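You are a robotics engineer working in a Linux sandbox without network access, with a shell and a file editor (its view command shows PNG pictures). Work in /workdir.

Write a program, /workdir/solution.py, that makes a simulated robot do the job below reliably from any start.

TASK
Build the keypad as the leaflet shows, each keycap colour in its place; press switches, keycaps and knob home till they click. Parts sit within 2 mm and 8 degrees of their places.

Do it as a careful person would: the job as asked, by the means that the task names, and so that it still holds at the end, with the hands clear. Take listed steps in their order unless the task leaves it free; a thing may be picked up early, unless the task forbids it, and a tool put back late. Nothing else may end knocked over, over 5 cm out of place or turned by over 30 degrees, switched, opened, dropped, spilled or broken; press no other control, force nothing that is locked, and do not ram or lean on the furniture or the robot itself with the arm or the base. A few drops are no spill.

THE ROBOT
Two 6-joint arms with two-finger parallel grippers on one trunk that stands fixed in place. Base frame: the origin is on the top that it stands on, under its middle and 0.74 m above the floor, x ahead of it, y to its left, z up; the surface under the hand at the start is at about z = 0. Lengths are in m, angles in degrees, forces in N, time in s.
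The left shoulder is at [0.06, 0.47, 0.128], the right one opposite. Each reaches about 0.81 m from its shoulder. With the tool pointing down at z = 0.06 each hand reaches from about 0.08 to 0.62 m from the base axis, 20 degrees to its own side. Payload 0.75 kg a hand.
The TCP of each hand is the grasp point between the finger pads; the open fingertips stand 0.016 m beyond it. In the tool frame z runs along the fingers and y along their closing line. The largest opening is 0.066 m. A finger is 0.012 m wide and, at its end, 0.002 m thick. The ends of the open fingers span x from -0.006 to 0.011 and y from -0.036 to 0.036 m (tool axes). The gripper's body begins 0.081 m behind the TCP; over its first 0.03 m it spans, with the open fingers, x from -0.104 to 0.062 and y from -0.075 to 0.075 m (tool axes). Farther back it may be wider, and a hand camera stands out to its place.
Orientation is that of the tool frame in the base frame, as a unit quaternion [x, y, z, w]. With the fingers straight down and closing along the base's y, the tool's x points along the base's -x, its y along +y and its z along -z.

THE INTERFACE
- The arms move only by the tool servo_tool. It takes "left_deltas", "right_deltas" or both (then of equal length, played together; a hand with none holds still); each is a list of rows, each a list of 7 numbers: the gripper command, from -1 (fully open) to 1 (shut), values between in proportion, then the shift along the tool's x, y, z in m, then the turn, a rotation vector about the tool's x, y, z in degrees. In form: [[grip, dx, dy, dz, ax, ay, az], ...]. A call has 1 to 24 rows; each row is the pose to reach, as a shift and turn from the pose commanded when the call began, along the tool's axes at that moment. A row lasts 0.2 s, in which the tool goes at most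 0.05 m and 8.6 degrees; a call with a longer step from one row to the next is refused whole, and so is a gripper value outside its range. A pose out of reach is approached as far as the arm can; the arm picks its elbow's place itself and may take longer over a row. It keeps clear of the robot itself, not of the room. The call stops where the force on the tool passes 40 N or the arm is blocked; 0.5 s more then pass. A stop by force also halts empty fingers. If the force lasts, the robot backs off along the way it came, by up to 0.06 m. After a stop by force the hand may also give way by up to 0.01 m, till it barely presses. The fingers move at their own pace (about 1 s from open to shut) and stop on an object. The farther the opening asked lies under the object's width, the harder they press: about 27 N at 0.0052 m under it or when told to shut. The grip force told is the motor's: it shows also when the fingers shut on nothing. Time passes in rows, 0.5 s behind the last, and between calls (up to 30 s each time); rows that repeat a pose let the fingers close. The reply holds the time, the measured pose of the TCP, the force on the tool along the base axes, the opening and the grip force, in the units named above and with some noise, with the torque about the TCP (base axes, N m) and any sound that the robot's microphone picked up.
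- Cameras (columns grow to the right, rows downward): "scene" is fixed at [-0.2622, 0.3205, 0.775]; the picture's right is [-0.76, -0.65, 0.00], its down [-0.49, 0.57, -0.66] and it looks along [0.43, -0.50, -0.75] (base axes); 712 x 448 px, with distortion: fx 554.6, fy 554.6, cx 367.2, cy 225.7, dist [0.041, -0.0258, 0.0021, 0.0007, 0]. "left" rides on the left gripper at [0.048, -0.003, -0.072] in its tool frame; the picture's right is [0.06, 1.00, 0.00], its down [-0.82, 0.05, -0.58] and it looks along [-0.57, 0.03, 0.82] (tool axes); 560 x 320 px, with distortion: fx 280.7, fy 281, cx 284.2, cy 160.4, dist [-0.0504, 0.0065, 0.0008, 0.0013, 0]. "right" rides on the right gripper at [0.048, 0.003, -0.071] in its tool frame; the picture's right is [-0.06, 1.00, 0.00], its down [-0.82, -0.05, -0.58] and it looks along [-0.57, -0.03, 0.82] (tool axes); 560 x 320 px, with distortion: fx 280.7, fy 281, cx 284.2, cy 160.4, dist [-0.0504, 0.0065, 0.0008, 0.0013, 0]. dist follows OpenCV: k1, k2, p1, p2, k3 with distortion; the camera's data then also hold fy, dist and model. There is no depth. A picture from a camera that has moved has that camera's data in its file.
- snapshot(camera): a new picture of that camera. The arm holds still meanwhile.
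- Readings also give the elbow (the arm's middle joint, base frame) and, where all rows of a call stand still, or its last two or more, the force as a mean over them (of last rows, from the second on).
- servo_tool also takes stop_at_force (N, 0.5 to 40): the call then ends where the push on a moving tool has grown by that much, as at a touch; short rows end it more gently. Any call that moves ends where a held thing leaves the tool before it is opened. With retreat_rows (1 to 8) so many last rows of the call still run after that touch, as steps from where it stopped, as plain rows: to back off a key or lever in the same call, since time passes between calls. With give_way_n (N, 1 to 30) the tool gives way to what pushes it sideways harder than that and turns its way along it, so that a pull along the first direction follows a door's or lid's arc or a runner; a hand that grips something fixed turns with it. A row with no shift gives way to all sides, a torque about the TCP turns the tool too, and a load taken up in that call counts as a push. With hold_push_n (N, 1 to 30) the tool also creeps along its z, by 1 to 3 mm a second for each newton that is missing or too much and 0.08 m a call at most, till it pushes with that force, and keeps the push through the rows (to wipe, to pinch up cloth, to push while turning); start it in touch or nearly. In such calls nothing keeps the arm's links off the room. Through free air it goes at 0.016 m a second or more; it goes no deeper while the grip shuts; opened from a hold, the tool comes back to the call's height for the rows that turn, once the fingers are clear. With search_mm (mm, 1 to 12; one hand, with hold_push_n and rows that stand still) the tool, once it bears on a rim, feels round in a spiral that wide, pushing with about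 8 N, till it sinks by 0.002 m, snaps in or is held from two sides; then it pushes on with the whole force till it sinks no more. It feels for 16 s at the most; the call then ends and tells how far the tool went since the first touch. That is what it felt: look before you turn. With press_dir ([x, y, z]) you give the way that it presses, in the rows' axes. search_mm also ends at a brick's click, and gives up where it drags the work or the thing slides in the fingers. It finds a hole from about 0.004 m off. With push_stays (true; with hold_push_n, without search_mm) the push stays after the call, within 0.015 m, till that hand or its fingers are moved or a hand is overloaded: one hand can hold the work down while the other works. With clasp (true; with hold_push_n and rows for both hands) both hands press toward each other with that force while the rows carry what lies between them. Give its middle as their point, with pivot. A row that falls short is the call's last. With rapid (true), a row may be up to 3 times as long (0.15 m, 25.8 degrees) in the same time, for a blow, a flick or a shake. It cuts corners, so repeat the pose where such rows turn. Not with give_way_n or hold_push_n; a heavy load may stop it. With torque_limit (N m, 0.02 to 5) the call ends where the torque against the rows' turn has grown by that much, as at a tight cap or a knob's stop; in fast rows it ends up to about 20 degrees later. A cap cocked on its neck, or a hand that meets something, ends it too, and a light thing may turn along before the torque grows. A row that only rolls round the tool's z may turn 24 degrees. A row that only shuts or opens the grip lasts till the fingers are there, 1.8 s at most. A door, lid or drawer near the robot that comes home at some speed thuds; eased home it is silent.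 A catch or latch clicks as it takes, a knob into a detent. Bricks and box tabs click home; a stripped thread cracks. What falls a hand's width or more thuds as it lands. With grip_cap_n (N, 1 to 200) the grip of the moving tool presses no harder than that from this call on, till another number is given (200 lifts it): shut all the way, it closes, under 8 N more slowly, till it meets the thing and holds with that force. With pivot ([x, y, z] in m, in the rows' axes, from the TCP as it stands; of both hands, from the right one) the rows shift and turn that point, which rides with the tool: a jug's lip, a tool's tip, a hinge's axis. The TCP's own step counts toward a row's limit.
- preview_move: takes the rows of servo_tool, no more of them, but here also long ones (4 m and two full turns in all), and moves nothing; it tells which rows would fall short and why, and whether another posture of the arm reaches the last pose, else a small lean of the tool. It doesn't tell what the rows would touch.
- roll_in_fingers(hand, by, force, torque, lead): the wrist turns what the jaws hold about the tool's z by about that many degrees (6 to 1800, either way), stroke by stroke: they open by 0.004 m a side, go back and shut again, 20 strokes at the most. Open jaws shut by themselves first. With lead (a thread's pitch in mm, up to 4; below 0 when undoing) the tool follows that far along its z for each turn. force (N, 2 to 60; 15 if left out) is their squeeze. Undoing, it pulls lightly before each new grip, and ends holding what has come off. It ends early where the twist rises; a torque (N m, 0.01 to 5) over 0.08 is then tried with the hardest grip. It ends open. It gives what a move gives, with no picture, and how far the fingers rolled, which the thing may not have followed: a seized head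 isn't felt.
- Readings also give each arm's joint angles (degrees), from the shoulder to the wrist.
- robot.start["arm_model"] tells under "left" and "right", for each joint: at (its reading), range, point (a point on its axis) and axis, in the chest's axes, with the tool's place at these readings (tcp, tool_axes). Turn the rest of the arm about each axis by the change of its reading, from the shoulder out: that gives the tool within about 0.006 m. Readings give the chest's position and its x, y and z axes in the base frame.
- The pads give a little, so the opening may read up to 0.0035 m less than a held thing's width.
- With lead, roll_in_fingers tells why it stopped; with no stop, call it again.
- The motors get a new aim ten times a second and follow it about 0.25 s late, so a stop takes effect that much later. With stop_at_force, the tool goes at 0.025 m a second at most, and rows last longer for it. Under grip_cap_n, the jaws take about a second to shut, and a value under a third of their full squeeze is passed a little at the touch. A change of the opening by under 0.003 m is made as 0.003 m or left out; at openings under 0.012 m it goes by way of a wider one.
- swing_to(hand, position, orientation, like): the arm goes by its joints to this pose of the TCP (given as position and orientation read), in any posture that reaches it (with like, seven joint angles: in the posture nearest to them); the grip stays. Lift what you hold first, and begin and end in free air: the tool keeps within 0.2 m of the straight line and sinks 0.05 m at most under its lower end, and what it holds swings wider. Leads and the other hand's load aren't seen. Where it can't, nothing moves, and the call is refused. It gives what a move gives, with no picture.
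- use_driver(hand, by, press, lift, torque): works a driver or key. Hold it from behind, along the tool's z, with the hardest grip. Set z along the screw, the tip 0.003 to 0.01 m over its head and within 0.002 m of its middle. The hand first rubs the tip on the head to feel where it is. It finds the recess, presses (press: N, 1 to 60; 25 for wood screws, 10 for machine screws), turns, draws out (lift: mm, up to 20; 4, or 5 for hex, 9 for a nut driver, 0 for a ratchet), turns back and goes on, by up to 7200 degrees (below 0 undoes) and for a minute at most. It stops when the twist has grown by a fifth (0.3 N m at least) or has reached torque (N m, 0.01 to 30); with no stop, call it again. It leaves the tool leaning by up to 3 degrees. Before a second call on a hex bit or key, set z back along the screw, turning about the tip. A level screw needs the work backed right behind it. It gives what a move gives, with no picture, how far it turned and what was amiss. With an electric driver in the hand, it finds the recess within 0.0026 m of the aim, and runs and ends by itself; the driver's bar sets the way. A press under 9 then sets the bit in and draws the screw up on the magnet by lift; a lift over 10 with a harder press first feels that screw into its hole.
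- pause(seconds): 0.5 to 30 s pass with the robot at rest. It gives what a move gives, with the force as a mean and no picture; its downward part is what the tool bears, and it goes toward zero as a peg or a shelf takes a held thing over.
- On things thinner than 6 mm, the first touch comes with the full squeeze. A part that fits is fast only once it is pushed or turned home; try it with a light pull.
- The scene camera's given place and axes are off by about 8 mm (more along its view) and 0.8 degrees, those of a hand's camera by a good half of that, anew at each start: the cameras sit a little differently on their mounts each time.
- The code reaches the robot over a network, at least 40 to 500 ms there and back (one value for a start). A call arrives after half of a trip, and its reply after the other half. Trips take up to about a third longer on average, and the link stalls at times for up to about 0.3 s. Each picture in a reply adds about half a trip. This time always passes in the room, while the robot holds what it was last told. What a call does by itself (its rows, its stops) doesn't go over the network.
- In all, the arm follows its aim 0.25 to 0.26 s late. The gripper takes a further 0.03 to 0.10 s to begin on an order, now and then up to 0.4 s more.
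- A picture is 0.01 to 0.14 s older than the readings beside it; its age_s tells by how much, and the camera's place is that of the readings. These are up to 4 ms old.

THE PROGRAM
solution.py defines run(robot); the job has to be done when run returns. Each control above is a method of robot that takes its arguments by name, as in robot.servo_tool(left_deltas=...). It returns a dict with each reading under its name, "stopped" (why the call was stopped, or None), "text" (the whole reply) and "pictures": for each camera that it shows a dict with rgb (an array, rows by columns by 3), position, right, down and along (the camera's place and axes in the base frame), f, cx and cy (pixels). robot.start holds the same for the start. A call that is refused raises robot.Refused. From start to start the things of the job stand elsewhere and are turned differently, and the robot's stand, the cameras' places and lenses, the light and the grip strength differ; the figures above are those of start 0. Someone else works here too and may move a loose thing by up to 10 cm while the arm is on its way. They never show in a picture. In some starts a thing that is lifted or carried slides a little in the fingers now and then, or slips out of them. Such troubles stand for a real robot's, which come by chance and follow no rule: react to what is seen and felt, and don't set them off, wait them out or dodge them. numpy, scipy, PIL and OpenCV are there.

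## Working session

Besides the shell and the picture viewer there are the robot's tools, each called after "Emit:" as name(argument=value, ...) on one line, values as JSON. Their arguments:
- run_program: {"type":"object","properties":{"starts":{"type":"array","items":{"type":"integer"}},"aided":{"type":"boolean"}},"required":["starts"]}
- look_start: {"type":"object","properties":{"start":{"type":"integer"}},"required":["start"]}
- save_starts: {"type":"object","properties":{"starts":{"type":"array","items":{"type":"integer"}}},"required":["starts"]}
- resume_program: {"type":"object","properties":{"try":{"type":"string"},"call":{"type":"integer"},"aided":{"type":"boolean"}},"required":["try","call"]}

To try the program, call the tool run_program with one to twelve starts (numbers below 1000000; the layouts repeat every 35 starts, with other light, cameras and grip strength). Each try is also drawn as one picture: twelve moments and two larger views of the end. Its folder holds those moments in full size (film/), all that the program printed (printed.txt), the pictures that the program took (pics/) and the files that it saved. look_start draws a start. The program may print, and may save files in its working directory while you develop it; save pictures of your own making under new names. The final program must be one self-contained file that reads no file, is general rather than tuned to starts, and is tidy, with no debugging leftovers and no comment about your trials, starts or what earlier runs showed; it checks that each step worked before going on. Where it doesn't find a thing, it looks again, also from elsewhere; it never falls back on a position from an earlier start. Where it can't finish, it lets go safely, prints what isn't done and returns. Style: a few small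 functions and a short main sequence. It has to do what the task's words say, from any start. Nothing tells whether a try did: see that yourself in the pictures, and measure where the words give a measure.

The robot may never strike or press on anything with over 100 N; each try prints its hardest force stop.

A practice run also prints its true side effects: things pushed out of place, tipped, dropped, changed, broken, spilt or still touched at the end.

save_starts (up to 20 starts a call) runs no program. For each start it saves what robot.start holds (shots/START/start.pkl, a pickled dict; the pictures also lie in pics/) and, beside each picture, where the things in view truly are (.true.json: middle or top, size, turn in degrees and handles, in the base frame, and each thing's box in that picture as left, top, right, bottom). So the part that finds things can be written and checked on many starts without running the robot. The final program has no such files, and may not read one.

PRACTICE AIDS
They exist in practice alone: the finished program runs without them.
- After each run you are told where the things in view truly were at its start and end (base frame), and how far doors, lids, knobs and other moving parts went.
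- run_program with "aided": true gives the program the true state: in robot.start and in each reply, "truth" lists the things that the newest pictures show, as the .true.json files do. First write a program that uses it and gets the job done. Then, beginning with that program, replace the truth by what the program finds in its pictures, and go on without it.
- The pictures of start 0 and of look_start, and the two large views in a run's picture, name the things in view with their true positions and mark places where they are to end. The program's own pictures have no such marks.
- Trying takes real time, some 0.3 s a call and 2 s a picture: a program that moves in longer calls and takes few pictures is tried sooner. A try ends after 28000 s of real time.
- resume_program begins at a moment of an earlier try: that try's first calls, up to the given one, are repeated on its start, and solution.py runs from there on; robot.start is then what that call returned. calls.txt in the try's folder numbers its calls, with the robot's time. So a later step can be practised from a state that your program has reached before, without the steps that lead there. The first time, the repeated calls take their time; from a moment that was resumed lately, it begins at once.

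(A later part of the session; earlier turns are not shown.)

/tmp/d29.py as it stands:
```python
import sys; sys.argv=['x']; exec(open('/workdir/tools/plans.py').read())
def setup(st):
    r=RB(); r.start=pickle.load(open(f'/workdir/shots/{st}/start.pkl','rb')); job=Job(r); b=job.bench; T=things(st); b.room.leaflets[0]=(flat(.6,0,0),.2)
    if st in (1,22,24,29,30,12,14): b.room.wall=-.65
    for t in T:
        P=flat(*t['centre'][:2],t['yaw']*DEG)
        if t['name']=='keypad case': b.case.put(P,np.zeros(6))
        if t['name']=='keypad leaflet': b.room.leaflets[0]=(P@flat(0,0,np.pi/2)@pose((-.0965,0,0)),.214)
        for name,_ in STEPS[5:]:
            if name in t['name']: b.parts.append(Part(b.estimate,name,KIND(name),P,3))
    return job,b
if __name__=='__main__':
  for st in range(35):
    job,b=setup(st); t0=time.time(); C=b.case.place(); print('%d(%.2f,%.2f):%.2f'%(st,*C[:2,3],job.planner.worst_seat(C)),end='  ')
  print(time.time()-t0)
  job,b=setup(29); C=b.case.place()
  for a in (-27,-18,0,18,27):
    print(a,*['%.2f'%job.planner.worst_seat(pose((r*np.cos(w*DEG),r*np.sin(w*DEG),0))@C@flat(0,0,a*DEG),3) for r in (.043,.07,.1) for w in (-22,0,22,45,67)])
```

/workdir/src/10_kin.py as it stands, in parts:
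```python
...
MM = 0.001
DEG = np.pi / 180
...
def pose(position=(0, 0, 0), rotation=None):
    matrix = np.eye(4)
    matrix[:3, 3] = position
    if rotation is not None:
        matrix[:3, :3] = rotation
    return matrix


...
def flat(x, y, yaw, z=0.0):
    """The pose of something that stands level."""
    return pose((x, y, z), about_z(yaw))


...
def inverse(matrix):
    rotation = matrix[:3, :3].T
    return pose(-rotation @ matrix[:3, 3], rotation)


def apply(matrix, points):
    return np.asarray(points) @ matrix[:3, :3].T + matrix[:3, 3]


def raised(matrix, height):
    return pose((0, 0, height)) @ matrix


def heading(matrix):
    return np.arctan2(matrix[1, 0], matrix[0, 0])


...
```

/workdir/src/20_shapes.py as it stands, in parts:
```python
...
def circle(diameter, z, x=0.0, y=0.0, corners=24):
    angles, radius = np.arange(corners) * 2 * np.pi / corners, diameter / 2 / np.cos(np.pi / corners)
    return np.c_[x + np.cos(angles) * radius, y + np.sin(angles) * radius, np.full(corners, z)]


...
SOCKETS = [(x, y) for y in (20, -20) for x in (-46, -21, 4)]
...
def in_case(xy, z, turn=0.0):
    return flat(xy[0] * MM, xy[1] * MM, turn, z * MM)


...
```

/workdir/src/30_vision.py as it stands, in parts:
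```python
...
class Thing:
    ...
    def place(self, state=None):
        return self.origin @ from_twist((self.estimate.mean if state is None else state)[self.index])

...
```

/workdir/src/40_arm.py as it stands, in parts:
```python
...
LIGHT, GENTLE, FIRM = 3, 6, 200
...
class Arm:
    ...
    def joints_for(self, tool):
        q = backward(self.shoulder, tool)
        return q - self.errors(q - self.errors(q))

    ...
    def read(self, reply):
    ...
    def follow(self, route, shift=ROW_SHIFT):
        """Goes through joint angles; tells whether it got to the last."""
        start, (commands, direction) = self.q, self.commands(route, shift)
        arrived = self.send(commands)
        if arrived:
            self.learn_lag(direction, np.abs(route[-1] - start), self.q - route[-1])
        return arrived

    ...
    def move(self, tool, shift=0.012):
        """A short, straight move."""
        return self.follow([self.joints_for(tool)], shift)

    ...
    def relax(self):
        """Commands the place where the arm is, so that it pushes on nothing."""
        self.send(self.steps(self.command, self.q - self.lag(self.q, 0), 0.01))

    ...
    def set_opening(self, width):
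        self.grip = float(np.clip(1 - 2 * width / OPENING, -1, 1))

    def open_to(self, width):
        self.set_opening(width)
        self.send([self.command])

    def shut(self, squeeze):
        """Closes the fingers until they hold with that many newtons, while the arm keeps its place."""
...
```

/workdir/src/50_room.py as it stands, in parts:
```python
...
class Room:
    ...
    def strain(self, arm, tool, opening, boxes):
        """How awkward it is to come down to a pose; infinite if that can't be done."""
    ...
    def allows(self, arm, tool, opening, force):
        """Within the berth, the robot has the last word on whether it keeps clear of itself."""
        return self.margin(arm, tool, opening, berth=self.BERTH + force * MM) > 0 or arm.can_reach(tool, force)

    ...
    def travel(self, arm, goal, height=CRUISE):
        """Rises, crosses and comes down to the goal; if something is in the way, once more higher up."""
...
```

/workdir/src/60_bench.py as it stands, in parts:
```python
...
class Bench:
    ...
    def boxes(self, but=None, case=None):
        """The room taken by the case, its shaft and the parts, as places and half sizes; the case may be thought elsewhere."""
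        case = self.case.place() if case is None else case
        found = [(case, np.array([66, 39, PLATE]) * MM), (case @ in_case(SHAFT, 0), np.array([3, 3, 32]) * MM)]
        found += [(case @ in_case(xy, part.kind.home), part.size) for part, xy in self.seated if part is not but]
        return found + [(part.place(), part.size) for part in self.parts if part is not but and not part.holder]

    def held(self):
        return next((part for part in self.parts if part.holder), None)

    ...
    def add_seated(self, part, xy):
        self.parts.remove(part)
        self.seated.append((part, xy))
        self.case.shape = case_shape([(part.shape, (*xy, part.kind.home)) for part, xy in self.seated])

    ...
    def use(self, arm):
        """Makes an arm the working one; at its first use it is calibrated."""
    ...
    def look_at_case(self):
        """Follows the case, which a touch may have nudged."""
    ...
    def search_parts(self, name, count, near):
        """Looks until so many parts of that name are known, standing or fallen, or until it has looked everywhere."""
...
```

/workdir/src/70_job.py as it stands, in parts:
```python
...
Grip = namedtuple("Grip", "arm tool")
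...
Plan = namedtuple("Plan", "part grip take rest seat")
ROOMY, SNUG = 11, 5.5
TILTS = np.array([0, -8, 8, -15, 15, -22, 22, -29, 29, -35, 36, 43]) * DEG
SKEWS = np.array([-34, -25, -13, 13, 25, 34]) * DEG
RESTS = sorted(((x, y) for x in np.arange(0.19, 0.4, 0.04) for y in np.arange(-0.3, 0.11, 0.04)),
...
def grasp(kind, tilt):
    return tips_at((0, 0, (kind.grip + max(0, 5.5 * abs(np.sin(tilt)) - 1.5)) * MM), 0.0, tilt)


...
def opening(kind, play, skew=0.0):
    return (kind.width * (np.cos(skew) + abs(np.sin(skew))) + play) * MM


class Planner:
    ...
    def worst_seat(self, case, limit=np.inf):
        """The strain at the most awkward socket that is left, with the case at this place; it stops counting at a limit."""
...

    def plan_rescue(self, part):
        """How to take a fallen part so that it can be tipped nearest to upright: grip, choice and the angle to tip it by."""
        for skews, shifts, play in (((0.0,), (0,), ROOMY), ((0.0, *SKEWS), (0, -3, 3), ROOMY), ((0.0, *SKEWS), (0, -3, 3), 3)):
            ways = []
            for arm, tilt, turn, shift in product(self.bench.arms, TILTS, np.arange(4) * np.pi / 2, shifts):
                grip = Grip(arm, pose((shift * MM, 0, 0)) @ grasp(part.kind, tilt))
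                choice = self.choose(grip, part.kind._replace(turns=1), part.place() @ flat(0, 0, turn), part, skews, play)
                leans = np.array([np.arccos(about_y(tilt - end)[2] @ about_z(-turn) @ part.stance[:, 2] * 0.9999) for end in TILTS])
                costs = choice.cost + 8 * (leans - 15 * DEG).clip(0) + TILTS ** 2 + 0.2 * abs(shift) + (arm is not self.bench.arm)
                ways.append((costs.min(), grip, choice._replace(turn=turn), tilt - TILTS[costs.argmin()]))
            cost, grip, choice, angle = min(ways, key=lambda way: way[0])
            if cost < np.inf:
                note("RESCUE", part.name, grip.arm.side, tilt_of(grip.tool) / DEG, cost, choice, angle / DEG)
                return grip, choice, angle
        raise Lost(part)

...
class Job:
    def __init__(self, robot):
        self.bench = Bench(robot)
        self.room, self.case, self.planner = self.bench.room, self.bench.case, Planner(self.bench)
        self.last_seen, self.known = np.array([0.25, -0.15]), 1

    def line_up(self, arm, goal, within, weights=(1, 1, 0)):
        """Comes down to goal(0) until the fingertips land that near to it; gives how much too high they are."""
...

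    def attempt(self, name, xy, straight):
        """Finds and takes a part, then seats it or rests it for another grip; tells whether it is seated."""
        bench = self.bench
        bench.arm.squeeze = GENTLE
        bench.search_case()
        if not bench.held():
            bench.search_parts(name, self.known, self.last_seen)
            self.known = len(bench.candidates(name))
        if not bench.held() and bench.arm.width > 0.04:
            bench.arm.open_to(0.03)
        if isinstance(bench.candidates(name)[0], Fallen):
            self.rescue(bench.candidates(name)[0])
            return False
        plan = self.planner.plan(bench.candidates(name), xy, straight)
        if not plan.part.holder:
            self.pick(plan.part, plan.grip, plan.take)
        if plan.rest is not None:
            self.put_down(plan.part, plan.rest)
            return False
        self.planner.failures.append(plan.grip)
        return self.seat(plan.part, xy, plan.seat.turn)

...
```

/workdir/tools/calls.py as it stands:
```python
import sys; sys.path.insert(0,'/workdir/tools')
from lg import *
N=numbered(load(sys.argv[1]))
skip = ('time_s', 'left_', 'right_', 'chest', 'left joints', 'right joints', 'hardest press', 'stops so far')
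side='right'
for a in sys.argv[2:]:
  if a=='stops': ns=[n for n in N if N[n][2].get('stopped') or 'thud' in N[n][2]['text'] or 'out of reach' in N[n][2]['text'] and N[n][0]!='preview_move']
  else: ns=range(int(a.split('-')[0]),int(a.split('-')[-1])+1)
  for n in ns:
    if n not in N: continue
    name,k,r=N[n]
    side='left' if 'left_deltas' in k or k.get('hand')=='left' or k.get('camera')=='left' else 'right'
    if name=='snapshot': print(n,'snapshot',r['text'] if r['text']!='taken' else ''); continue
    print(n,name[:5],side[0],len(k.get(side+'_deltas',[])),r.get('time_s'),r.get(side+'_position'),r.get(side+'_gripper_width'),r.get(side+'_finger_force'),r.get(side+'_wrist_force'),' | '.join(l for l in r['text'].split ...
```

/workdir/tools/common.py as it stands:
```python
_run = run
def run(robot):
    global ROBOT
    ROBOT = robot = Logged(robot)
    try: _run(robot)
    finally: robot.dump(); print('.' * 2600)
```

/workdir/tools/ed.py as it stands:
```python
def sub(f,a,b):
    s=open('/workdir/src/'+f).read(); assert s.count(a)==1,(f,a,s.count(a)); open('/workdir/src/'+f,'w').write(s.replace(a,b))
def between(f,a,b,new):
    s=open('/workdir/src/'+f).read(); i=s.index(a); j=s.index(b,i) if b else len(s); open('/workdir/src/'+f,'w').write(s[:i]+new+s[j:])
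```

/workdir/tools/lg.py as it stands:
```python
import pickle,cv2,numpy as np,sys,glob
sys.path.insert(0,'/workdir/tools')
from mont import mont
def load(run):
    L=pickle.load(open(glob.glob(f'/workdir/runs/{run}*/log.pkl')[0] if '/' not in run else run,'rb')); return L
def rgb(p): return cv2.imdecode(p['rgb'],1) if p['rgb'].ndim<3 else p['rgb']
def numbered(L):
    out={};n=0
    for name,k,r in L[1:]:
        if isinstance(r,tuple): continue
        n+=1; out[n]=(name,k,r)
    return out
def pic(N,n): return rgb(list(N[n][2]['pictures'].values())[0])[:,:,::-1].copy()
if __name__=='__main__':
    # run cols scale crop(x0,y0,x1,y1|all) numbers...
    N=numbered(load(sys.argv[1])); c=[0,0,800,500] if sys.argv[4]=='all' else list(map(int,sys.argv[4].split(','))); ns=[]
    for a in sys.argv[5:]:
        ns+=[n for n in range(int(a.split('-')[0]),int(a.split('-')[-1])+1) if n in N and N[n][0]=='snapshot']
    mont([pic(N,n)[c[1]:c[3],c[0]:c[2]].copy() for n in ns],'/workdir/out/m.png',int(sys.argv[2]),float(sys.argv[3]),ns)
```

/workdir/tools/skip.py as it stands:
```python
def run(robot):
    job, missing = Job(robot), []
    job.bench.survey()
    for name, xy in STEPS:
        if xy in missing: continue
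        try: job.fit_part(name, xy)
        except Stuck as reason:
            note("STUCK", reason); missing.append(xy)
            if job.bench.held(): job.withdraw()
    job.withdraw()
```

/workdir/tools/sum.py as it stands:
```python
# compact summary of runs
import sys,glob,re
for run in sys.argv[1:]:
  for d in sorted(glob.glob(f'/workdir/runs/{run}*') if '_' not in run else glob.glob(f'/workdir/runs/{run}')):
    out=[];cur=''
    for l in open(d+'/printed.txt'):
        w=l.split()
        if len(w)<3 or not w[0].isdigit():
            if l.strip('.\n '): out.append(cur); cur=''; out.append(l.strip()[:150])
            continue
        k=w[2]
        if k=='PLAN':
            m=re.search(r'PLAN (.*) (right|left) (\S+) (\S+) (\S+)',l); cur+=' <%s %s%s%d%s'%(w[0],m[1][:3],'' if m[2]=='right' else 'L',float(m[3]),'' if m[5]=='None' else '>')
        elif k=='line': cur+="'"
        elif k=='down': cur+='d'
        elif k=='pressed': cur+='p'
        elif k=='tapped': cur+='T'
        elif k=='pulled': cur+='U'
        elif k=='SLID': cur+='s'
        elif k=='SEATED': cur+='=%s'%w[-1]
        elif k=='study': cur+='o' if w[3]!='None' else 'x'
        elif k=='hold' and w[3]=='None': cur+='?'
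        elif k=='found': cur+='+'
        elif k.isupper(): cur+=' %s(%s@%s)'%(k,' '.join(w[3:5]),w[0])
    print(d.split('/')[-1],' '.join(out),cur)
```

```bash
cd /workdir && python - <<'EOF'
exec(open('tools/ed.py').read())
f='70_job.py'
sub(f,'''    def plan_rescue(self''','''    def free_way(self, places):
        """Whether the case can slide through these places without nearing a loose part, the mast or an arm's base."""
        things = [(part.place()[:3, 3], 0.025) for part in self.bench.parts] + [(arm.shoulder, 0.1) for arm in self.bench.arms]
        for point, berth in [*things, (np.zeros(3), 0.06)]:
            gaps = [np.linalg.norm((np.abs(apply(inverse(place), point)[:2]) - (0.066, 0.039)).clip(0)) for place in places]
            if min(gaps) < min(berth, gaps[0] - MM):
                return False
        return True

    def plan_slide(self):
        """How to slide the case a little, so that all sockets can be reached: the part to hold it by, the grip, and its way."""
        start, ways = self.bench.case.place(), []
        for step, turn in product([np.zeros(3), *circle(80, 0, corners=16) * MM], np.array([0, -12, 12, -24, 24]) * DEG):
            way = [pose(share * step) @ start @ flat(0, 0, share * turn) for share in np.linspace(0, 1, 5)]
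            if self.free_way(way):
                ways.append((self.worst_seat(way[-1], AWKWARD), way))
        for _, way in sorted((way for way in ways if way[0] < AWKWARD), key=lambda way: way[0]):
            for (part, xy), arm, tilt, turn in product(self.bench.seated, self.bench.arms, TILTS, np.arange(4) * np.pi / 2):
                tool, width = in_case(xy, part.kind.home + 1.5, turn) @ grasp(part.kind, tilt), opening(part.kind, SNUG)
                if all(self.room.strain(arm, case @ tool, width, self.bench.boxes(part, case)) < AWKWARD
                       and self.room.allows(arm, case @ tool, width, 0) for case in way):
                    note("SLIDE", part.name, arm.side, tilt / DEG, _, start, way[-1])
                    return part, Grip(arm, tool), way
        return None

    def plan_rescue(self''')
sub(f,'ROOMY, SNUG = 11, 5.5\n','ROOMY, SNUG = 11, 5.5\nAWKWARD = 1.5\n')
sub(f,'''    def attempt(self''','''    def slide_case(self, part, grip, way):
        """Holds the case by a part that has clicked home, and slides it over the table."""
        bench, arm, width = self.bench, grip.arm, opening(part.kind, SNUG)

        def goal(height):
            return raised(self.case.place() @ grip.tool, height)

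        bench.use(arm)
        arm.set_opening(width)
        self.room.travel(arm, goal(0.03))
        bench.look_at_case()
        arm.move(goal(0.015))
        bench.look_at_case()
        self.line_up(arm, goal, 1.2 * MM, (1, 1, 1))
        arm.shut(FIRM)
        self.slides_left, bench.case_known = self.slides_left - 1, False
        with suppress(Slipped):
            arm.follow([arm.joints_for(case @ grip.tool) for case in way[1:]], 0.003)
        note("slid", arm.tool() @ inverse(grip.tool), arm.force, arm.width)
        arm.relax()
        arm.open_to(width)
        arm.move(raised(arm.tool(), 0.028))

    def attempt(self''')
sub(f,'''        if not bench.held():
            bench.search_parts(''','''        if not bench.held():
            if self.slides_left and bench.seated and self.planner.worst_seat(self.case.place()) > AWKWARD:
                if slide := self.planner.plan_slide():
                    self.slide_case(*slide)
                    return False
            bench.search_parts(''')
sub(f,'self.last_seen, self.known = np.array([0.25, -0.15]), 1','self.last_seen, self.known, self.slides_left = np.array([0.25, -0.15]), 1, 2')
EOF
cat > /tmp/d29b.py <<'EOF'
__name__='x'; exec(open('/tmp/d29.py').read())
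def note(*a): print(*[np.round(x[:2,3],3).tolist()+[round(heading(x)/DEG)] if isinstance(x,np.ndarray) else x for x in a])
job,b=setup(29); p=b.parts[0]; b.add_seated(p,SOCKETS[0]); t0=time.time(); job.planner.plan_slide(); print(time.time()-t0)
EOF
python /tmp/d29b.py; tools/build.sh tools/skip.py tools/common.py
```

```text
SLIDE switch right -14.999999999999998 0.6779557876880971 [0.037, -0.291, -110] [0.078, -0.291, -134]
5.235859394073486
1892 solution.py
```

Emit:
run_program(starts=[29,23,19,30,31,33])

```text
start 29: the program ran to its end; ended at 1235 s after 795 calls; force stops 0; side effects: none; picture: runs/034_start29/film.png
truly, at the start (base frame, m): keypad case middle [0.037, -0.291, 0.016], turned -110.0 degrees; key switch middle [0.269, 0.086, 0.008], turned -176.0 degrees; red keycap middle [0.324, -0.192, 0.005], turned -68.0 degrees; key switch middle [0.2, -0.176, 0.008], turned -59.0 degrees; yellow keycap middle [0.225, -0.115, 0.005], turned -23.0 degrees; key switch middle [0.285, -0.084, 0.008], turned -44.0 degrees; green keycap middle [0.315, -0.348, 0.005], turned -40.0 degrees; key switch middle [0.231, 0.059, 0.008], turned 123.0 degrees; blue keycap middle [0.337, -0.289, 0.005], turned 62.0 degrees; key switch middle [0.133, 0.116, 0.008], turned 13.0 degrees; white keycap middle [0.238, 0.017, 0.005], turned 54.0 degrees; key switch middle [0.38, -0.176, 0.008], turned -19.0 degrees; purple keycap middle [0.263, -0.176, 0.005], turned 139.0 degrees; volume knob middle [0.378, -0.402, 0.008], turned -132.0 degrees; keypad leaflet middle [0.542, 0.007, 0.133], turned -92.0 degrees; blue timer module middle [0.283, 0.26, 0.006], turned -82.0 degrees
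truly, at the end (base frame, m): keypad case middle [0.073, -0.294, 0.016], turned -135.0 degrees; red keycap middle [0.12, -0.275, 0.03], turned -46.0 degrees; key switch middle [0.092, -0.247, 0.021], turned -45.0 degrees; yellow keycap middle [0.102, -0.293, 0.03], turned 44.0 degrees; green keycap middle [0.085, -0.311, 0.03], turned -45.0 degrees; key switch middle [0.074, -0.265, 0.021], turned -135.0 degrees; blue keycap middle [0.092, -0.247, 0.03], turned 45.0 degrees; key switch middle [0.056, -0.282, 0.021], turned 45.0 degrees; white keycap middle [0.074, -0.265, 0.03], turned 135.0 degrees; purple keycap middle [0.056, -0.282, 0.03], turned -135.0 degrees; volume knob middle [0.036, -0.316, 0.029], turned -104.0 degrees; round buzzer middle [0.283, 0.335, 0.006], turned -90.0 degrees; controller chip middle [0.223, 0.335, 0.004], turned -85.0 degrees; black sleeve middle [0.338, 0.28, 0.01], turned 90.0 degrees; brass thumb nut middle [0.395, 0.27, 0.007], turned -90.0 degrees; blue timer module middle [0.283, 0.26, 0.006], turned -82.0 degrees
............................................................................................................................................................................................................................................................................................................................................................................................................................................................................................................................................................................................................................................................................................................................................................................................................................................................................................................................................................................................................................................................................................................................................................................................................................................................................................................................................................................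.......................................................................................................................................................................................................................................................................................................................................................................................................................................................................................................................................................................................................................................................................................................................................................................................................................................................................................................................................................................................................................................................................................................................................................................................................................

start 23: the program ran to its end; ended at 819 s after 518 calls; force stops 0; side effects: none; picture: runs/034_start23/film.png
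truly, at the start (base frame, m): keypad case middle [0.149, -0.255, 0.016], turned -19.0 degrees; key switch middle [0.299, -0.071, 0.008], turned -174.0 degrees; red keycap middle [0.255, -0.133, 0.005], turned 160.0 degrees; key switch middle [0.216, -0.05, 0.008], turned 127.0 degrees; yellow keycap middle [0.315, -0.379, 0.005], turned 8.0 degrees; key switch middle [0.27, 0.005, 0.008], turned -80.0 degrees; green keycap middle [0.127, -0.019, 0.005], turned 117.0 degrees; key switch middle [0.149, -0.075, 0.008], turned 161.0 degrees; blue keycap middle [0.136, -0.358, 0.005], turned 95.0 degrees; key switch middle [0.26, 0.13, 0.008], turned -39.0 degrees; white keycap middle [0.21, -0.126, 0.005], turned -90.0 degrees; key switch middle [0.162, -0.149, 0.008], turned 62.0 degrees; purple keycap middle [0.291, -0.312, 0.005], turned -95.0 degrees; volume knob middle [0.426, -0.348, 0.008], turned 118.0 degrees; clock leaflet middle [0.517, 0.51, 0.133], turned -90.0 degrees; brass thumb nut middle [0.345, 0.33, 0.007], turned -90.0 degrees
truly, at the end (base frame, m): keypad case middle [0.21, -0.281, 0.016], turned -21.0 degrees; red keycap middle [0.175, -0.246, 0.03], turned 159.0 degrees; yellow keycap middle [0.198, -0.255, 0.03], turned -21.0 degrees; green keycap middle [0.221, -0.264, 0.03], turned 69.0 degrees; blue keycap middle [0.16, -0.283, 0.03], turned 69.0 degrees; white keycap middle [0.184, -0.292, 0.03], turned 159.0 degrees; purple keycap middle [0.207, -0.301, 0.03], turned -111.0 degrees; volume knob middle [0.246, -0.306, 0.029], turned 68.0 degrees; black sleeve middle [0.288, 0.335, 0.01], turned 90.0 degrees; brass thumb nut middle [0.345, 0.33, 0.007], turned -90.0 degrees; clock leaflet middle [0.517, 0.51, 0.133], turned -90.0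 degrees; black sleeve middle [0.288, 0.28, 0.01], turned 90.0 degrees; brass thumb nut middle [0.345, 0.27, 0.007], turned -90.0 degrees; blue timer module middle [0.233, 0.26, 0.006], turned -82.0 degrees; red power module middle [0.173, 0.26, 0.008], turned -96.0 degrees; keypad leaflet middle [0.526, -0.083, 0.133], turned -93.0 degrees
.........................................................................................................................................................................................................................................................................................................................................................................................................................................................................................................................................................................................................................................................................................................................................................................................................................................................................................................................................................................................................................................................................................................................................................................................................................................................................................................................................................................................................................................................................................................................................................................................................................................................................................................................................................................................................................................................................................................................................................................................................................................................................................................................................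..........................................................................................................................................................................................................................................................................................................................................................................................................................................................

start 19: the program ran to its end; ended at 808 s after 508 calls; force stops 0; side effects: none; picture: runs/034_start19/film.png
truly, at the start (base frame, m): keypad case middle [0.288, -0.123, 0.016], turned 84.0 degrees; key switch middle [0.326, -0.317, 0.008], turned 44.0 degrees; red keycap middle [0.373, -0.168, 0.005], turned -107.0 degrees; key switch middle [0.178, -0.034, 0.008], turned -162.0 degrees; yellow keycap middle [0.384, -0.313, 0.005], turned 15.0 degrees; key switch middle [0.425, -0.085, 0.008], turned -44.0 degrees; green keycap middle [0.414, -0.227, 0.005], turned -78.0 degrees; key switch middle [0.147, -0.103, 0.008], turned -101.0 degrees; blue keycap middle [0.143, -0.141, 0.005], turned 50.0 degrees; key switch middle [0.397, 0.073, 0.008], turned 6.0 degrees; white keycap middle [0.235, -0.274, 0.005], turned 97.0 degrees; key switch middle [0.342, -0.266, 0.008], turned 173.0 degrees; purple keycap middle [0.27, -0.34, 0.005], turned 5.0 degrees; volume knob middle [0.411, -0.429, 0.008], turned 2.0 degrees; red power module middle [0.273, 0.26, 0.008], turned -96.0 degrees; blue timer module middle [0.333, 0.26, 0.006], turned -82.0 degrees
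truly, at the end (base frame, m): keypad case middle [0.288, -0.123, 0.016], turned 84.0 degrees; red keycap middle [0.264, -0.167, 0.03], turned -95.0 degrees; yellow keycap middle [0.266, -0.142, 0.03], turned 84.0 degrees; green keycap middle [0.269, -0.117, 0.03], turned -6.0 degrees; blue keycap middle [0.303, -0.171, 0.03], turned 84.0 degrees; key switch middle [0.308, -0.121, 0.021], turned 174.0 degrees; white keycap middle [0.306, -0.146, 0.03], turned 175.0 degrees; purple keycap middle [0.308, -0.121, 0.03], turned 84.0 degrees; volume knob middle [0.302, -0.082, 0.029], turned -139.0 degrees; clock base middle [0.303, 0.51, 0.024], turned -90.0 degrees; round buzzer middle [0.333, 0.335, 0.006], turned -90.0 degrees; gold cover plate middle [0.423, 0.51, 0.014], turned -88.0 degrees; black sleeve middle [0.388, 0.335, 0.01], turned 90.0 degrees; controller chip middle [0.273, 0.335, 0.004], turned -85.0 degrees; cover rest middle [0.423, 0.51, 0.006], turned -90.0 degrees; brass thumb nut middle [0.445, 0.33, 0.007], turned -90.0 degrees
....................................................................................................................................................................................................................................................................................................................................................................................................................................................................................................................................................................................................................................................................................................................................................................................................................................................................................................................................................................................................................................................................................................................................................................................................................................................................................................................................................................................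...............................................................................................................................................................................................................................................................................................................................................................................................................................................................................................................................................................................................................................................................................................................................................................................................................................................................................................................................................................................................................................................................................................................................................................................................................

start 30: the program ran to its end; ended at 1356 s after 1032 calls; force stops 2, the hardest at 44 N; side effects: tc power was pushed out of place; picture: runs/034_start30/film.png
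truly, at the start (base frame, m): keypad case middle [0.167, -0.322, 0.016], turned -29.0 degrees; key switch middle [0.402, -0.066, 0.008], turned 5.0 degrees; red keycap middle [0.27, -0.165, 0.005], turned -168.0 degrees; key switch middle [0.28, -0.049, 0.008], turned 57.0 degrees; yellow keycap middle [0.291, -0.3, 0.005], turned 141.0 degrees; key switch middle [0.375, -0.026, 0.008], turned 33.0 degrees; green keycap middle [0.375, -0.104, 0.005], turned -147.0 degrees; key switch middle [0.352, 0.093, 0.008], turned 171.0 degrees; blue keycap middle [0.263, -0.212, 0.005], turned 138.0 degrees; key switch middle [0.337, -0.22, 0.008], turned 152.0 degrees; white keycap middle [0.327, -0.067, 0.005], turned -58.0 degrees; key switch middle [0.087, -0.056, 0.008], turned 29.0 degrees; purple keycap middle [0.391, -0.4, 0.005], turned 119.0 degrees; volume knob middle [0.232, -0.483, 0.008], turned -2.0 degrees; gold cover plate middle [0.423, 0.46, 0.014], turned -88.0 degrees; cover rest middle [0.423, 0.46, 0.006], turned -90.0 degrees
truly, at the end (base frame, m): keypad case middle [0.166, -0.323, 0.016], turned -29.0 degrees; red keycap middle [0.135, -0.284, 0.03], turned -113.0 degrees; yellow keycap middle [0.157, -0.296, 0.03], turned 151.0 degrees; green keycap middle [0.179, -0.308, 0.03], turned 151.0 degrees; blue keycap middle [0.116, -0.319, 0.03], turned 151.0 degrees; white keycap middle [0.138, -0.331, 0.03], turned -29.0 degrees; purple keycap middle [0.16, -0.343, 0.03], turned 61.0 degrees; volume knob middle [0.198, -0.352, 0.029], turned 45.0 degrees; black sleeve middle [0.388, 0.285, 0.01], turned 90.0 degrees; brass thumb nut middle [0.445, 0.28, 0.007], turned -90.0 degrees; black sleeve middle [0.388, 0.23, 0.01], turned 90.0 degrees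; clock leaflet middle [0.617, 0.46, 0.133], turned -90.0 degrees; blue timer module middle [0.333, 0.21, 0.006], turned -82.0 degrees; brass thumb nut middle [0.445, 0.22, 0.007], turned -90.0 degrees; red power module middle [0.275, -0.089, 0.008], turned -73.0 degrees; keypad leaflet middle [0.585, -0.129, 0.133], turned -88.0 degrees
............................................................................................................................................................................................................................................................................................................................................................................................................................................................................................................................................................................................................................................................................................................................................................................................................................................................................................................................................................................................................................................................................................................................................................................................................................................................................................................................................................................................................................................................................................................................................................................................................................................................................................................................................................................................................................................................................................................................................................................................................................................................................................................................................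.......................................................................................................................................................................................................................................................................................................................................................................................................................................................

start 31: the program ran to its end; ended at 1098 s after 735 calls; force stops 3, the hardest at 41 N; side effects: none; picture: runs/034_start31/film.png
truly, at the start (base frame, m): keypad case middle [0.281, -0.107, 0.016], turned -127.0 degrees; key switch middle [0.37, -0.237, 0.008], turned -53.0 degrees; red keycap middle [0.394, -0.432, 0.005], turned -4.0 degrees; key switch middle [0.362, 0.046, 0.008], turned -109.0 degrees; yellow keycap middle [0.218, 0.046, 0.005], turned 38.0 degrees; key switch middle [0.289, 0.129, 0.008], turned -159.0 degrees; green keycap middle [0.395, -0.047, 0.005], turned 37.0 degrees; key switch middle [0.448, -0.24, 0.008], turned 158.0 degrees; blue keycap middle [0.438, -0.45, 0.005], turned -47.0 degrees; key switch middle [0.328, 0.124, 0.008], turned -139.0 degrees; white keycap middle [0.408, -0.249, 0.005], turned 96.0 degrees; key switch middle [0.115, 0.019, 0.008], turned -1.0 degrees; purple keycap middle [0.139, -0.174, 0.005], turned 65.0 degrees; volume knob middle [0.293, -0.229, 0.008], turned -163.0 degrees; blue timer module middle [0.333, 0.21, 0.006], turned -82.0 degrees; red power module middle [0.273, 0.21, 0.008], turned -96.0 degrees
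truly, at the end (base frame, m): keypad case middle [0.282, -0.107, 0.016], turned -127.0 degrees; key switch middle [0.326, -0.082, 0.021], turned -38.0 degrees; red keycap middle [0.326, -0.082, 0.03], turned 52.0 degrees; key switch middle [0.295, -0.122, 0.021], turned 53.0 degrees; yellow keycap middle [0.31, -0.102, 0.03], turned 52.0 degrees; key switch middle [0.294, -0.058, 0.021], turned 53.0 degrees; green keycap middle [0.295, -0.122, 0.03], turned 52.0 degrees; key switch middle [0.31, -0.102, 0.021], turned 142.0 degrees; blue keycap middle [0.294, -0.058, 0.03], turned -37.0 degrees; key switch middle [0.279, -0.078, 0.021], turned 143.0 degrees; white keycap middle [0.279, -0.078, 0.03], turned 142.0 degrees; key switch middle [0.263, -0.098, 0.021], turned -36.0 degrees; purple keycap middle [0.263, -0.098, 0.03], turned 53.0 degrees; volume knob middle [0.248, -0.134, 0.029], turned -140.0 degrees; clock base middle [0.303, 0.46, 0.024], turned -90.0 degrees; gold cover plate middle [0.423, 0.46, 0.014], turned -88.0 degrees
...........................................................................................................................................................................................................................................................................................................................................................................................................................................................................................................................................................................................................................................................................................................................................................................................................................................................................................................................................................................................................................................................................................................................................................................................................................................................................................................................................................................................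........................................................................................................................................................................................................................................................................................................................................................................................................................................................................................................................................................................................................................................................................................................................................................................................................................................................................................................................................................................................................................................................................................................................................................................................................

start 33: the program ran to its end; ended at 812 s after 583 calls; force stops 0; side effects: none; picture: runs/034_start33/film.png
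truly, at the start (base frame, m): keypad case middle [0.143, -0.233, 0.016], turned 26.0 degrees; key switch middle [0.174, 0.095, 0.008], turned -122.0 degrees; red keycap middle [0.396, -0.238, 0.005], turned 89.0 degrees; key switch middle [0.23, 0.035, 0.008], turned 69.0 degrees; yellow keycap middle [0.22, -0.129, 0.005], turned 100.0 degrees; key switch middle [0.438, 0.066, 0.008], turned 146.0 degrees; green keycap middle [0.234, -0.478, 0.005], turned -97.0 degrees; key switch middle [0.355, 0.012, 0.008], turned -24.0 degrees; blue keycap middle [0.292, -0.313, 0.005], turned -64.0 degrees; key switch middle [0.26, -0.144, 0.008], turned -124.0 degrees; white keycap middle [0.348, -0.171, 0.005], turned -172.0 degrees; key switch middle [0.309, -0.118, 0.008], turned -161.0 degrees; purple keycap middle [0.423, -0.058, 0.005], turned -177.0 degrees; volume knob middle [0.329, -0.39, 0.008], turned 126.0 degrees; gold cover plate middle [0.423, 0.46, 0.014], turned -88.0 degrees; cover rest middle [0.423, 0.46, 0.006], turned -90.0 degrees
truly, at the end (base frame, m): keypad case middle [0.143, -0.235, 0.016], turned 27.0 degrees; red keycap middle [0.092, -0.238, 0.03], turned 117.0 degrees; yellow keycap middle [0.115, -0.227, 0.03], turned 27.0 degrees; green keycap middle [0.137, -0.216, 0.03], turned -63.0 degrees; blue keycap middle [0.11, -0.274, 0.03], turned 26.0 degrees; white keycap middle [0.133, -0.263, 0.03], turned -153.0 degrees; purple keycap middle [0.155, -0.251, 0.03], turned -153.0 degrees; volume knob middle [0.185, -0.225, 0.029], turned 167.0 degrees; clock base middle [0.303, 0.46, 0.024], turned -90.0 degrees; gold cover plate middle [0.423, 0.46, 0.014], turned -88.0 degrees; cover rest middle [0.423, 0.46, 0.006], turned -90.0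 degrees; black sleeve middle [0.388, 0.285, 0.01], turned 90.0 degrees; digit tube middle [0.359, 0.639, 0.039], turned -118.0 degrees; brass thumb nut middle [0.445, 0.28, 0.007], turned -90.0 degrees; black sleeve middle [0.388, 0.23, 0.01], turned 90.0 degrees; digit tube middle [0.359, 0.685, 0.039], turned -78.0 degrees
........................................................................................................................................................................................................................................................................................................................................................................................................................................................................................................................................................................................................................................................................................................................................................................................................................................................................................................................................................................................................................................................................................................................................................................................................................................................................................................................................................................................................................................................................................................................................................................................................................................................................................................................................................................................................................................................................................................................................................................................................................................................................................................................................................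...........................................................................................................................................................................................................................................................................................................................................................................................................................................
```

```bash
cd /workdir && python tools/sum.py 034; for s in 30 31; do echo == $s; python tools/calls.py 034_start$s stops | grep -v previ | cut -c1-220 | head; grep -E "DROP|stance|RESCUE|LOST|STUCK|BLOCKED|SLIPPED|confirm fallen" runs/034_start$s/printed.txt | sed -e 's/np.float64//g' -e 's/Choice.*skew/skew/' | cut -c1-150; done
```

```text
034_start19  oooo++++++++++++++ <66 swi0''d''dp=1 <101 swi0''''dp=1 <131 swi-8''dp=1 <157 swi-8'''''''d=1 <190 swi0''''dp=1 <221 swi-22''''''dp=1 <257 red0''dp=1 <283 yel0'''dp=1 <312 gre0'''dp=1 <340 blu-8''''dp=1 <371 whi0''dp=1 <398 pur0''dp=1 <424 kno0'''sd'sd'sd <462 kno35> <471 kno-8'''''dp=1
034_start23  xxxxxxxxxxxxxxxxxxxxxxxxxxxxxxxxxxxxxxxxxxxxxxxxooo+++++++++++++ <115 swi0''dp=1 <141 swi0''d=1 <164 swi0'''dp=1 <194 swi-8''dp=1 <220 swi0' SLIPPED(switch [@233) RESCUE(switch right@248)'+ <271 swi-8''dp=1 <297 swi-22''dp=1 <325 red0''dp=1 <351 yel0''d=1 <374 gre-15'''dp=1 <410 blu-22''dp=1 <437 whi0''d=1 <460 pur0''dp=1 <486 kno0'''dp=1
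034_start29  oooo+++++++++++++ <62 swi-29''''d''dp=1 SLIDE(switch right@104)'ooo <138 swi-15''dp'T=1 <188 swi-22''''dp=1 <218 swi-22''dp=1 <244 swi-29''dp=1 <270 swiL-15>xxxxxxxxxxxxxxxxxxxxxxxxx LOST(case@283)ooo <326 swiL-15> LOST(switch@333)+ <337 swi-29 LOST(switch@353)+ <364 swiL-15> LOST(switch@373)+ <377 swi-29 LOST(switch@393) RESCUE(switch left@414)' LOST(switch@428) RESCUE(switch left@448)'++++ <471 swi-15 LOST(switch@486)+ <490 swi-15' <505 swi-14> <513 swi-29'' <530 swi-28> <538 swi-35'''''''dp'T=1 <587 red-8''dp=1 <613 yel-15''dp=1 <647 gre-22''dp=1 <674 blu-22''dp=1 <701 whi-29''dp=1 <727 pur-35''dp=1 <757 kno-29''dsp'T=1
034_start30  oooo+++++++++++++ <71 swi0'''dp=1 <100 swi0' SLIPPED(switch [@113) RESCUE(switch right@157)' RESCUE(switch right@189)'+ <220 swi-8'''dp=1 <251 swi0''''d=1 <292 swi-8''dp=1 <329 swi-15'''''''dp'T=1 <389 swi-35''''''dp=1 <425 red0' SLIPPED(red keycap@443) RESCUE(red keycap@500)xxxxxxxxxxxxxxxxxxxxxxxxx LOST(case@514)ooo RESCUE(red keycap@526)''+ RESCUE(red keycap@560)' LOST(red keycap@571)++ <581 red-8'' LOST(red keycap@597)+ <606 red-8'''' LOST(red keycap@623)+ <633 red-8' SLIPPED(red keycap@643)+ <654 red-8'''''' LOST(red keycap@676)+ <689 red-8''''''s LOST(case@713)ooo <725 red-30> <734 red-15' LOST(red keycap@745)+ <749 red-15'' BLOCKED(@760) <760 red-15 LOST(red keycap@768) RESCUE(red keycap@800) BLOCKED(@806) STUCK(the red@806) <806 yel0''''''''dp=1 <848 gre0''dp=1 <886 blu-8'''dp=1 <926 whi0'''''dp=1 <971 pur0'''dp=1 <1002 kno0''dp=1
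034_start31  oooo++++++++++++ <67 swi0'''''dp=1 <99 swi0'''dp=1 <127 swi-8'''dp=1 <157 swiL-8ooooo LOST(switch@194)+ <198 swiL-8'''dp=1 <227 swiL-8'' SLIPPED(switch [270.35@246)+ <281 swiL-22'''''''sd <327 swiL-37> <343 swi0''''' BLOCKED(@374) <374 swi0 BLOCKED(@383) <383 swi0> <393 swi-8''' SLIPPED(switch [@410) RESCUE(switch right@432)'++ <456 swi8''''''dp=1 <492 swi0''dp=1 <518 red0''dp=1 <545 yel0''dp=1 <572 gre0''d'dp=1 <605 blu0''dp=1 <631 whi0'''d'dp=1 <666 pur0''dp=1 <694 kno0''dsp'T=1
034_start33  oooo+++++++++++++ <65 swi-8'''''dp=1 <97 swi0''dp=1 <125 swi0'''dp=1 <155 swi-8'''''''dp'dp'dp'''''dp'dp <253 swi-8> <262 swi0'''dp=1 <291 swi0'''' SLIPPED(None [360.24@306) <306 swi0''''dp=1 <338 swi29''d''dp=1 <374 red-8''dp=1 <408 yel0''dp=1 <440 gre0''dp=1 <467 blu0''dp=1 <494 whi0''dp=1 <520 pur0'''''dp=1 <553 kno0''dp=1
== 30
113 servo r 17 155.9 [0.2099, -0.2522, 0.0762] 0.0002 0.1 [-0.5, 0.6, 0.5] stopped in row 10 (right hand): the held thing left the tool; the commanded pose is now the measured one
443 servo r 7 601.8 [0.1374, -0.2805, 0.0515] 0.0 25.7 [1.1, 0.9, 3.2] heard: snap | stopped in row 7 (right hand): the held thing left the tool; the commanded pose is now the measured one
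643 servo r 4 864.1 [0.2887, -0.0609, 0.0502] 0.0 26.4 [-4.3, -8.9, -2.7] stopped in row 3 (right hand): the held thing left the tool; the commanded pose is now the measured one
760 servo r 9 1031.8 [0.2827, -0.1063, 0.0319] 0.0296 0.0 [-1.7, -4.6, 2.4] stopped in row 4 (right hand): the force on the tool passed its limit at 40 N (the readings are from after the stop); the commanded pose is now 
806 servo r 6 1090.6 [0.2814, -0.0986, 0.0326] 0.0275 0.0 [-1.1, -4.0, 1.4] stopped in row 6 (right hand): the force on the tool passed its limit at 44 N (the readings are from after the stop); the commanded pose is now 
 113  155.9 SLIPPED switch [ 205.14 -250.5    75.93] rpy [-179.84   -0.33  -59.12]
 134  185.8 stance switch -0.19 [ 209.34 -320.87   18.  ] rpy [   0.    0. -100.] 127.00
 137  185.8 stance switch 0.00 [ 134.24 -424.04    0.  ] rpy [0. 0. 0.] 0.00
 156  221.3 stance switch 2.06 [ 216.32 -152.67    0.  ] rpy [  0.   0. -80.] 139.00
 157  227.2 RESCUE switch right -35.00 8.61 skew=0.0, play=11) -78.00
 160  231.9 confirm fallen 0.88 [-0.77 -0.16 -3.4 ]
 162  234.0 confirm fallen 0.84 [-0.08 -0.29 -0.28]
 188  278.3 stance switch 1.74 [ 269.37 -101.      3.  ] rpy [  0.   0. -90.] 99.00
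 189  284.3 RESCUE switch right -35.00 2.75 skew=0.0, play=11) -78.00
 199  295.7 confirm fallen 0.96 [-0.38 -0.33  0.24]
 201  297.5 confirm fallen 0.87 [ 0.29 -0.17 -0.09]
 443  601.8 SLIPPED red keycap [ 133.43 -281.39   50.35] rpy [-179.61    0.89 -116.75]
 499  669.3 stance red keycap 1.24 [260.05 213.24   0.  ] rpy [0. 0. 0.] 0.00
 500  675.0 RESCUE red keycap left 0.00 1.03 skew=0.0, play=11) 0.00
 514  686.1 LOST case
 526  703.2 RESCUE red keycap left 0.00 0.04 skew=0.0, play=11) 0.00
 529  708.1 confirm fallen 0.66 [13.67 -0.76  3.8 ]
 531  710.1 confirm fallen 0.76 [0.26 0.95 4.64]
 559  754.5 stance red keycap 1.29 [275.6  -75.18   6.  ] rpy [0. 0. 0.] 0.00
 560  759.1 RESCUE red keycap left -8.00 0.31 skew=0.0, play=11) -8.00
 563  762.2 confirm fallen 0.92 [0.9  0.48 5.02]
 565  764.5 confirm fallen 0.90 [-0.15  0.73 -0.03]
 571  773.2 LOST red keycap
 597  807.6 LOST red keycap
 623  841.3 LOST red keycap
 643  864.1 SLIPPED red keycap [278.63 -63.49  37.27] rpy [-179.93   -7.68  -95.46]
 676  913.2 LOST red keycap
 713  963.0 LOST case
 745 1008.9 LOST red keycap
 760 1031.8 BLOCKED
 768 1040.5 LOST red keycap
 780 1058.5 stance red keycap 0.93 [271.62 -96.32   3.  ] rpy [ 0.  0. 20.] 0.00
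 799 1080.1 stance red keycap 1.10 [271.27 -96.44   0.  ] rpy [ 0.  0. 20.] 0.00
 800 1084.4 RESCUE red keycap right 0.00 0.04 skew=0.0, play=11) 0.00
 803 1086.3 confirm fallen 0.66 [ 1.19  0.35 -0.72]
 805 1088.3 confirm fallen 0.70 [ 0.17  0.26 -0.81]
 806 1090.6 BLOCKED
 806 1090.6 STUCK the red keycap would not go in
== 31
246 servo l 6 378.9 [0.2714, -0.0767, 0.0525] 0.0 20.9 [2.0, -7.1, 2.6] stopped in row 5 (left hand): the held thing left the tool; the commanded pose is now the measured one
339 servo l 3 521.1 [0.1971, -0.0484, 0.0186] 0.0148 6.6 [0.4, -1.5, -1.1] stopped in row 3 (left hand): the force on the tool passed its limit at 40 N (the readings are from after the stop); the commanded pose is now th
374 servo r 7 579.4 [0.2767, -0.0726, 0.0544] 0.0137 26.5 [-3.6, -5.4, -0.8] stopped in row 7 (right hand): the force on the tool passed its limit at 40 N (the readings are from after the stop); the commanded pose is now
383 servo r 7 590.3 [0.2729, -0.0755, 0.0506] 0.0137 26.9 [-1.9, -3.3, 2.2] stopped in row 7 (right hand): the force on the tool passed its limit at 41 N (the readings are from after the stop); the commanded pose is now 
410 servo r 13 629.2 [0.3024, -0.1267, 0.0725] 0.0 0.0 [-3.3, -4.9, -2.0] stopped in row 6 (right hand): the held thing left the tool; the commanded pose is now the measured one
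 194  292.8 LOST switch
 246  378.9 SLIPPED switch [270.35 -75.22  51.05] rpy [179.77  -7.07 -36.93]
 260  402.9 stance switch -0.42 [258.18 -96.71  12.  ] rpy [ 0.  0. 50.] 0.00
 277  425.4 stance switch 0.25 [ 264.94 -157.18   18.  ] rpy [   0.    0. -110.] 40.00
 374  579.4 BLOCKED
 383  590.3 BLOCKED
 410  629.2 SLIPPED switch [ 301.32 -129.38   71.91] rpy [ 179.88   -7.65 -154.61]
 431  660.0 stance switch 1.77 [274.58 -77.39  18.  ] rpy [ 0.  0. 50.] 0.00
 432  666.4 RESCUE switch right 0.00 0.32 skew=0.0, play=11) 0.00
 436  673.2 confirm fallen 0.84 [ 0.82 -0.18 -3.41]
 438  675.6 confirm fallen 0.85 [ 0.18  1.49 -0.25]
```

```bash
cd /workdir && awk '$1>=165 && $1<=306' runs/034_start33/printed.txt | grep -E "down|pressed|PLAN|SLID|grasp|SLIP" | cut -c1-120; python tools/calls.py 034_start33 302-307 | cut -c1-200; echo; awk '$1>=424 && $1<=462' runs/034_start19/printed.txt | grep -E "down|pressed|PLAN|SLID|line" | cut -c1-120; echo; awk '$1>=425 && $1<=800' runs/034_start30/printed.txt | grep -E "confirm |grasp|found|hold" | cut -c1-100 | head -42
```

```text
 172  249.6 grasp [-1.36 -3.14  4.94] rpy [ 0.49 -0.07  0.14] 15.10
 185  269.0 down [-0.58 -0.54 17.74] [ 2.9 -0.5 20.2] 0 True
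 191  275.5 pressed 0 [-0.16 -0.67 17.55] True
 198  284.8 down [-0.02 -0.01 17.72] [ 1.6  1.  19.2] 0 True
 204  291.4 pressed 0 [ 0.41 -0.3  17.62] True
 211  300.7 down [-0.52 -0.15 17.51] [-2.  -4.7 20. ] 0 True
 216  306.0 pressed 0 [-0.42 -0.23 17.72] True
 231  328.8 down [-0.31 -0.37 17.58] [ 1.1 -0.5 18.9] 0 True
 237  335.4 pressed 0 [-0.19 -0.43 17.44] True
 244  344.6 down [-0.64  0.27 17.67] [ 0.9 -4.  23.8] 0 True
 250  351.2 pressed 0 [-0.11  0.   17.59] True
 253  354.4 PLAN switch right -8.83 1.77 [ 270. -100.    0.] rpy [0. 0. 0.] None
 262  367.3 PLAN switch right 0.00 0.37 None 0.00
 271  378.9 grasp [ 0.03  0.65 -0.41] rpy [ 0.02  0.06 -0.43] 14.00
 284  396.3 down [ 0.22 -0.09 13.63] [-0.8  2.  -0.3] 0 True
 288  400.4 pressed 1 [ 0.3  -0.01 11.62] True
 291  405.6 PLAN switch right 0.00 1.31 None 0.00
 306  431.6 SLIPPED None [360.24  18.69  28.25] rpy [-179.88    0.56 -114.3 ]
 306  431.6 PLAN switch right 0.00 1.31 None 0.00
302 servo r 5 424.4 [0.357, 0.0075, 0.0211] 0.0256 0.0 [4.8, 7.5, 0.0] 
303 servo r 5 426.1 [0.3545, 0.01, 0.0317] 0.0256 0.1 [4.2, 5.8, -4.4] 
304 servo r 8 428.4 [0.3568, 0.0096, 0.0243] 0.0256 0.1 [-12.1, -18.9, -0.5] 
305 servo r 2 429.6 [0.3581, 0.0109, 0.0278] 0.0256 0.1 [-7.1, -12.1, -2.9] 
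306 servo r 1 431.6 [0.3577, 0.0119, 0.0284] 0.0032 10.0 [6.3, 10.6, 2.7] stopped in row 1 (right hand): the held thing left the tool; the commanded pose is now the measured one
307 servo r 5 433.9 [0.3587, 0.014, 0.075] 0.0346 0.1 [-1.3, -1.7, -6.3] 

 424  665.4 PLAN knob right 0.00 0.46 None 0.00
 431  678.5 line [ 0.16 -0.17  0.79]
 442  694.6 line [0.41 1.26 0.28]
 444  698.2 line [ 0.03 -0.1   0.89]
 446  701.0 SLID 0.99 [-1.77 -0.05  0.41] rpy [-0.24  8.78 -0.04]
 446  701.0 down [-0.37  0.   28.25] [-0.4  1.5  5.6] 0 False
 451  709.3 line [-0.02  0.56  0.13]
 453  712.1 SLID 0.97 [-2.88 -0.12  0.69] rpy [-0.47 14.99 -0.11]
 453  712.1 down [-0.41 -0.02 28.68] [ 0.3 -2.7  6.4] 0 False
 458  720.4 line [-0.29  0.05 -0.7 ]
 460  723.2 SLID 1.00 [-2.03 -0.05  0.22] rpy [-0.23 12.16 -0.09]
 460  723.2 down [-0.17 -0.08 29.25] [-1.  -2.4  2.7] 0 False
 462  726.9 PLAN knob right 35.85 3.23 [ 190. -100.    0.] rpy [0. 0. 0.] None

 428  581.9 confirm 0.94 [0.99 0.18 0.83] red keycap
 430  583.8 confirm 0.96 [-0.25  0.06  0.41] red keycap
 434  590.6 grasp [-0.76 -0.39 -0.6 ] rpy [-0.04 -0.09  0.08] 16.40
 436  592.0 hold 0.98 [ 0.47 -0.03 -0.01] rpy [ 0.04  0.21 -0.24] 16.40
 439  595.8 hold 0.95 [ 0.52 -0.03 -0.08] rpy [ 0.07  0.64 -0.32] 16.40
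 441  597.8 hold 0.98 [ 0.54 -0.02 -0.16] rpy [ 0.09  0.96 -0.39] 15.70
 529  708.1 confirm fallen 0.66 [13.67 -0.76  3.8 ]
 531  710.1 confirm fallen 0.76 [0.26 0.95 4.64]
 537  720.6 grasp [ 0.98  1.43 -1.81] rpy [-0.11 -0.02  0.18] 12.60
 550  740.5 found blue keycap 0.40 [ 237.15 -215.39]
 563  762.2 confirm fallen 0.92 [0.9  0.48 5.02]
 565  764.5 confirm fallen 0.90 [-0.15  0.73 -0.03]
 569  771.6 grasp [ 1.22 -1.76 -1.7 ] rpy [0.44 0.42 0.05] 0.00
 574  776.3 found green keycap 0.40 [ 356.88 -117.02]
 574  776.3 found red keycap 0.18 [278.07 -74.97]
 587  792.6 confirm 0.59 [ 4.79 10.75 10.08] red keycap
 589  794.9 confirm 0.60 [ 0.27  0.38 -0.09] red keycap
 595  806.1 grasp [-0.12  0.25 -2.87] rpy [ 0.16 -0.17 -0.09] 0.00
 600  811.0 found red keycap 0.32 [282.72 -67.29]
 609  820.5 confirm 0.52 [-4.   -0.68 -1.86] red keycap
 611  822.4 confirm None None None
 621  839.9 grasp [-0.86  0.78 -4.53] rpy [-0.68 -0.23 -0.06] 0.00
 626  844.5 found red keycap 0.22 [278.97 -66.19]
 636  853.4 confirm 0.63 [ 1.51 -0.27  2.57] red keycap
 638  855.1 confirm 0.61 [-0.43 -0.33 -0.36] red keycap
 642  862.6 grasp [-0.05  0.06 -1.51] rpy [ 0.01 -0.02  0.09] 8.00
 648  869.9 found red keycap 0.22 [280.95 -66.55]
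 658  880.8 confirm 0.64 [-1.9   3.22 -2.05] red keycap
 660  882.7 confirm 0.46 [-0.07  0.83 -2.35] red keycap
 674  911.5 grasp [ 0.05  1.63 -4.45] rpy [-0.99 -0.05 -0.02] 19.40
 679  916.4 found red keycap 0.24 [274.54 -72.76]
 692  925.9 confirm 0.58 [-0.49 -2.07  2.47] red keycap
 694  927.5 confirm 0.60 [-0.39  0.18  0.62] red keycap
 708  956.7 grasp [-0.1  -0.17  7.6 ] rpy [-0.25  1.93 -0.08] 17.80
 710  958.1 hold 0.60 [ 0.03  0.2  -0.25] rpy [-0.01  0.01  0.15] 17.80
 713  963.0 hold 0.65 [1.34 0.04 3.58] rpy [  0.   -22.39  -0.01] 17.80
 716  966.5 hold 0.68 [1.36 0.1  3.42] rpy [  0.04 -22.28  -0.14] 17.80
 719  970.4 hold 0.67 [1.38 0.11 3.5 ] rpy [  0.02 -22.45  -0.02] 17.80
 722  974.6 hold 0.70 [1.38 0.11 3.52] rpy [  0.03 -22.52  -0.02] 17.80
 725  978.3 hold 0.62 [0.97 0.08 3.58] rpy [  0.02 -22.41   0.05] 17.80
 729  986.9 hold 0.63 [0.91 0.13 3.57] rpy [ -0.01 -22.16   0.15] 17.80
 737  997.5 confirm 0.74 [-2.59 -0.44  0.59] red keycap
```

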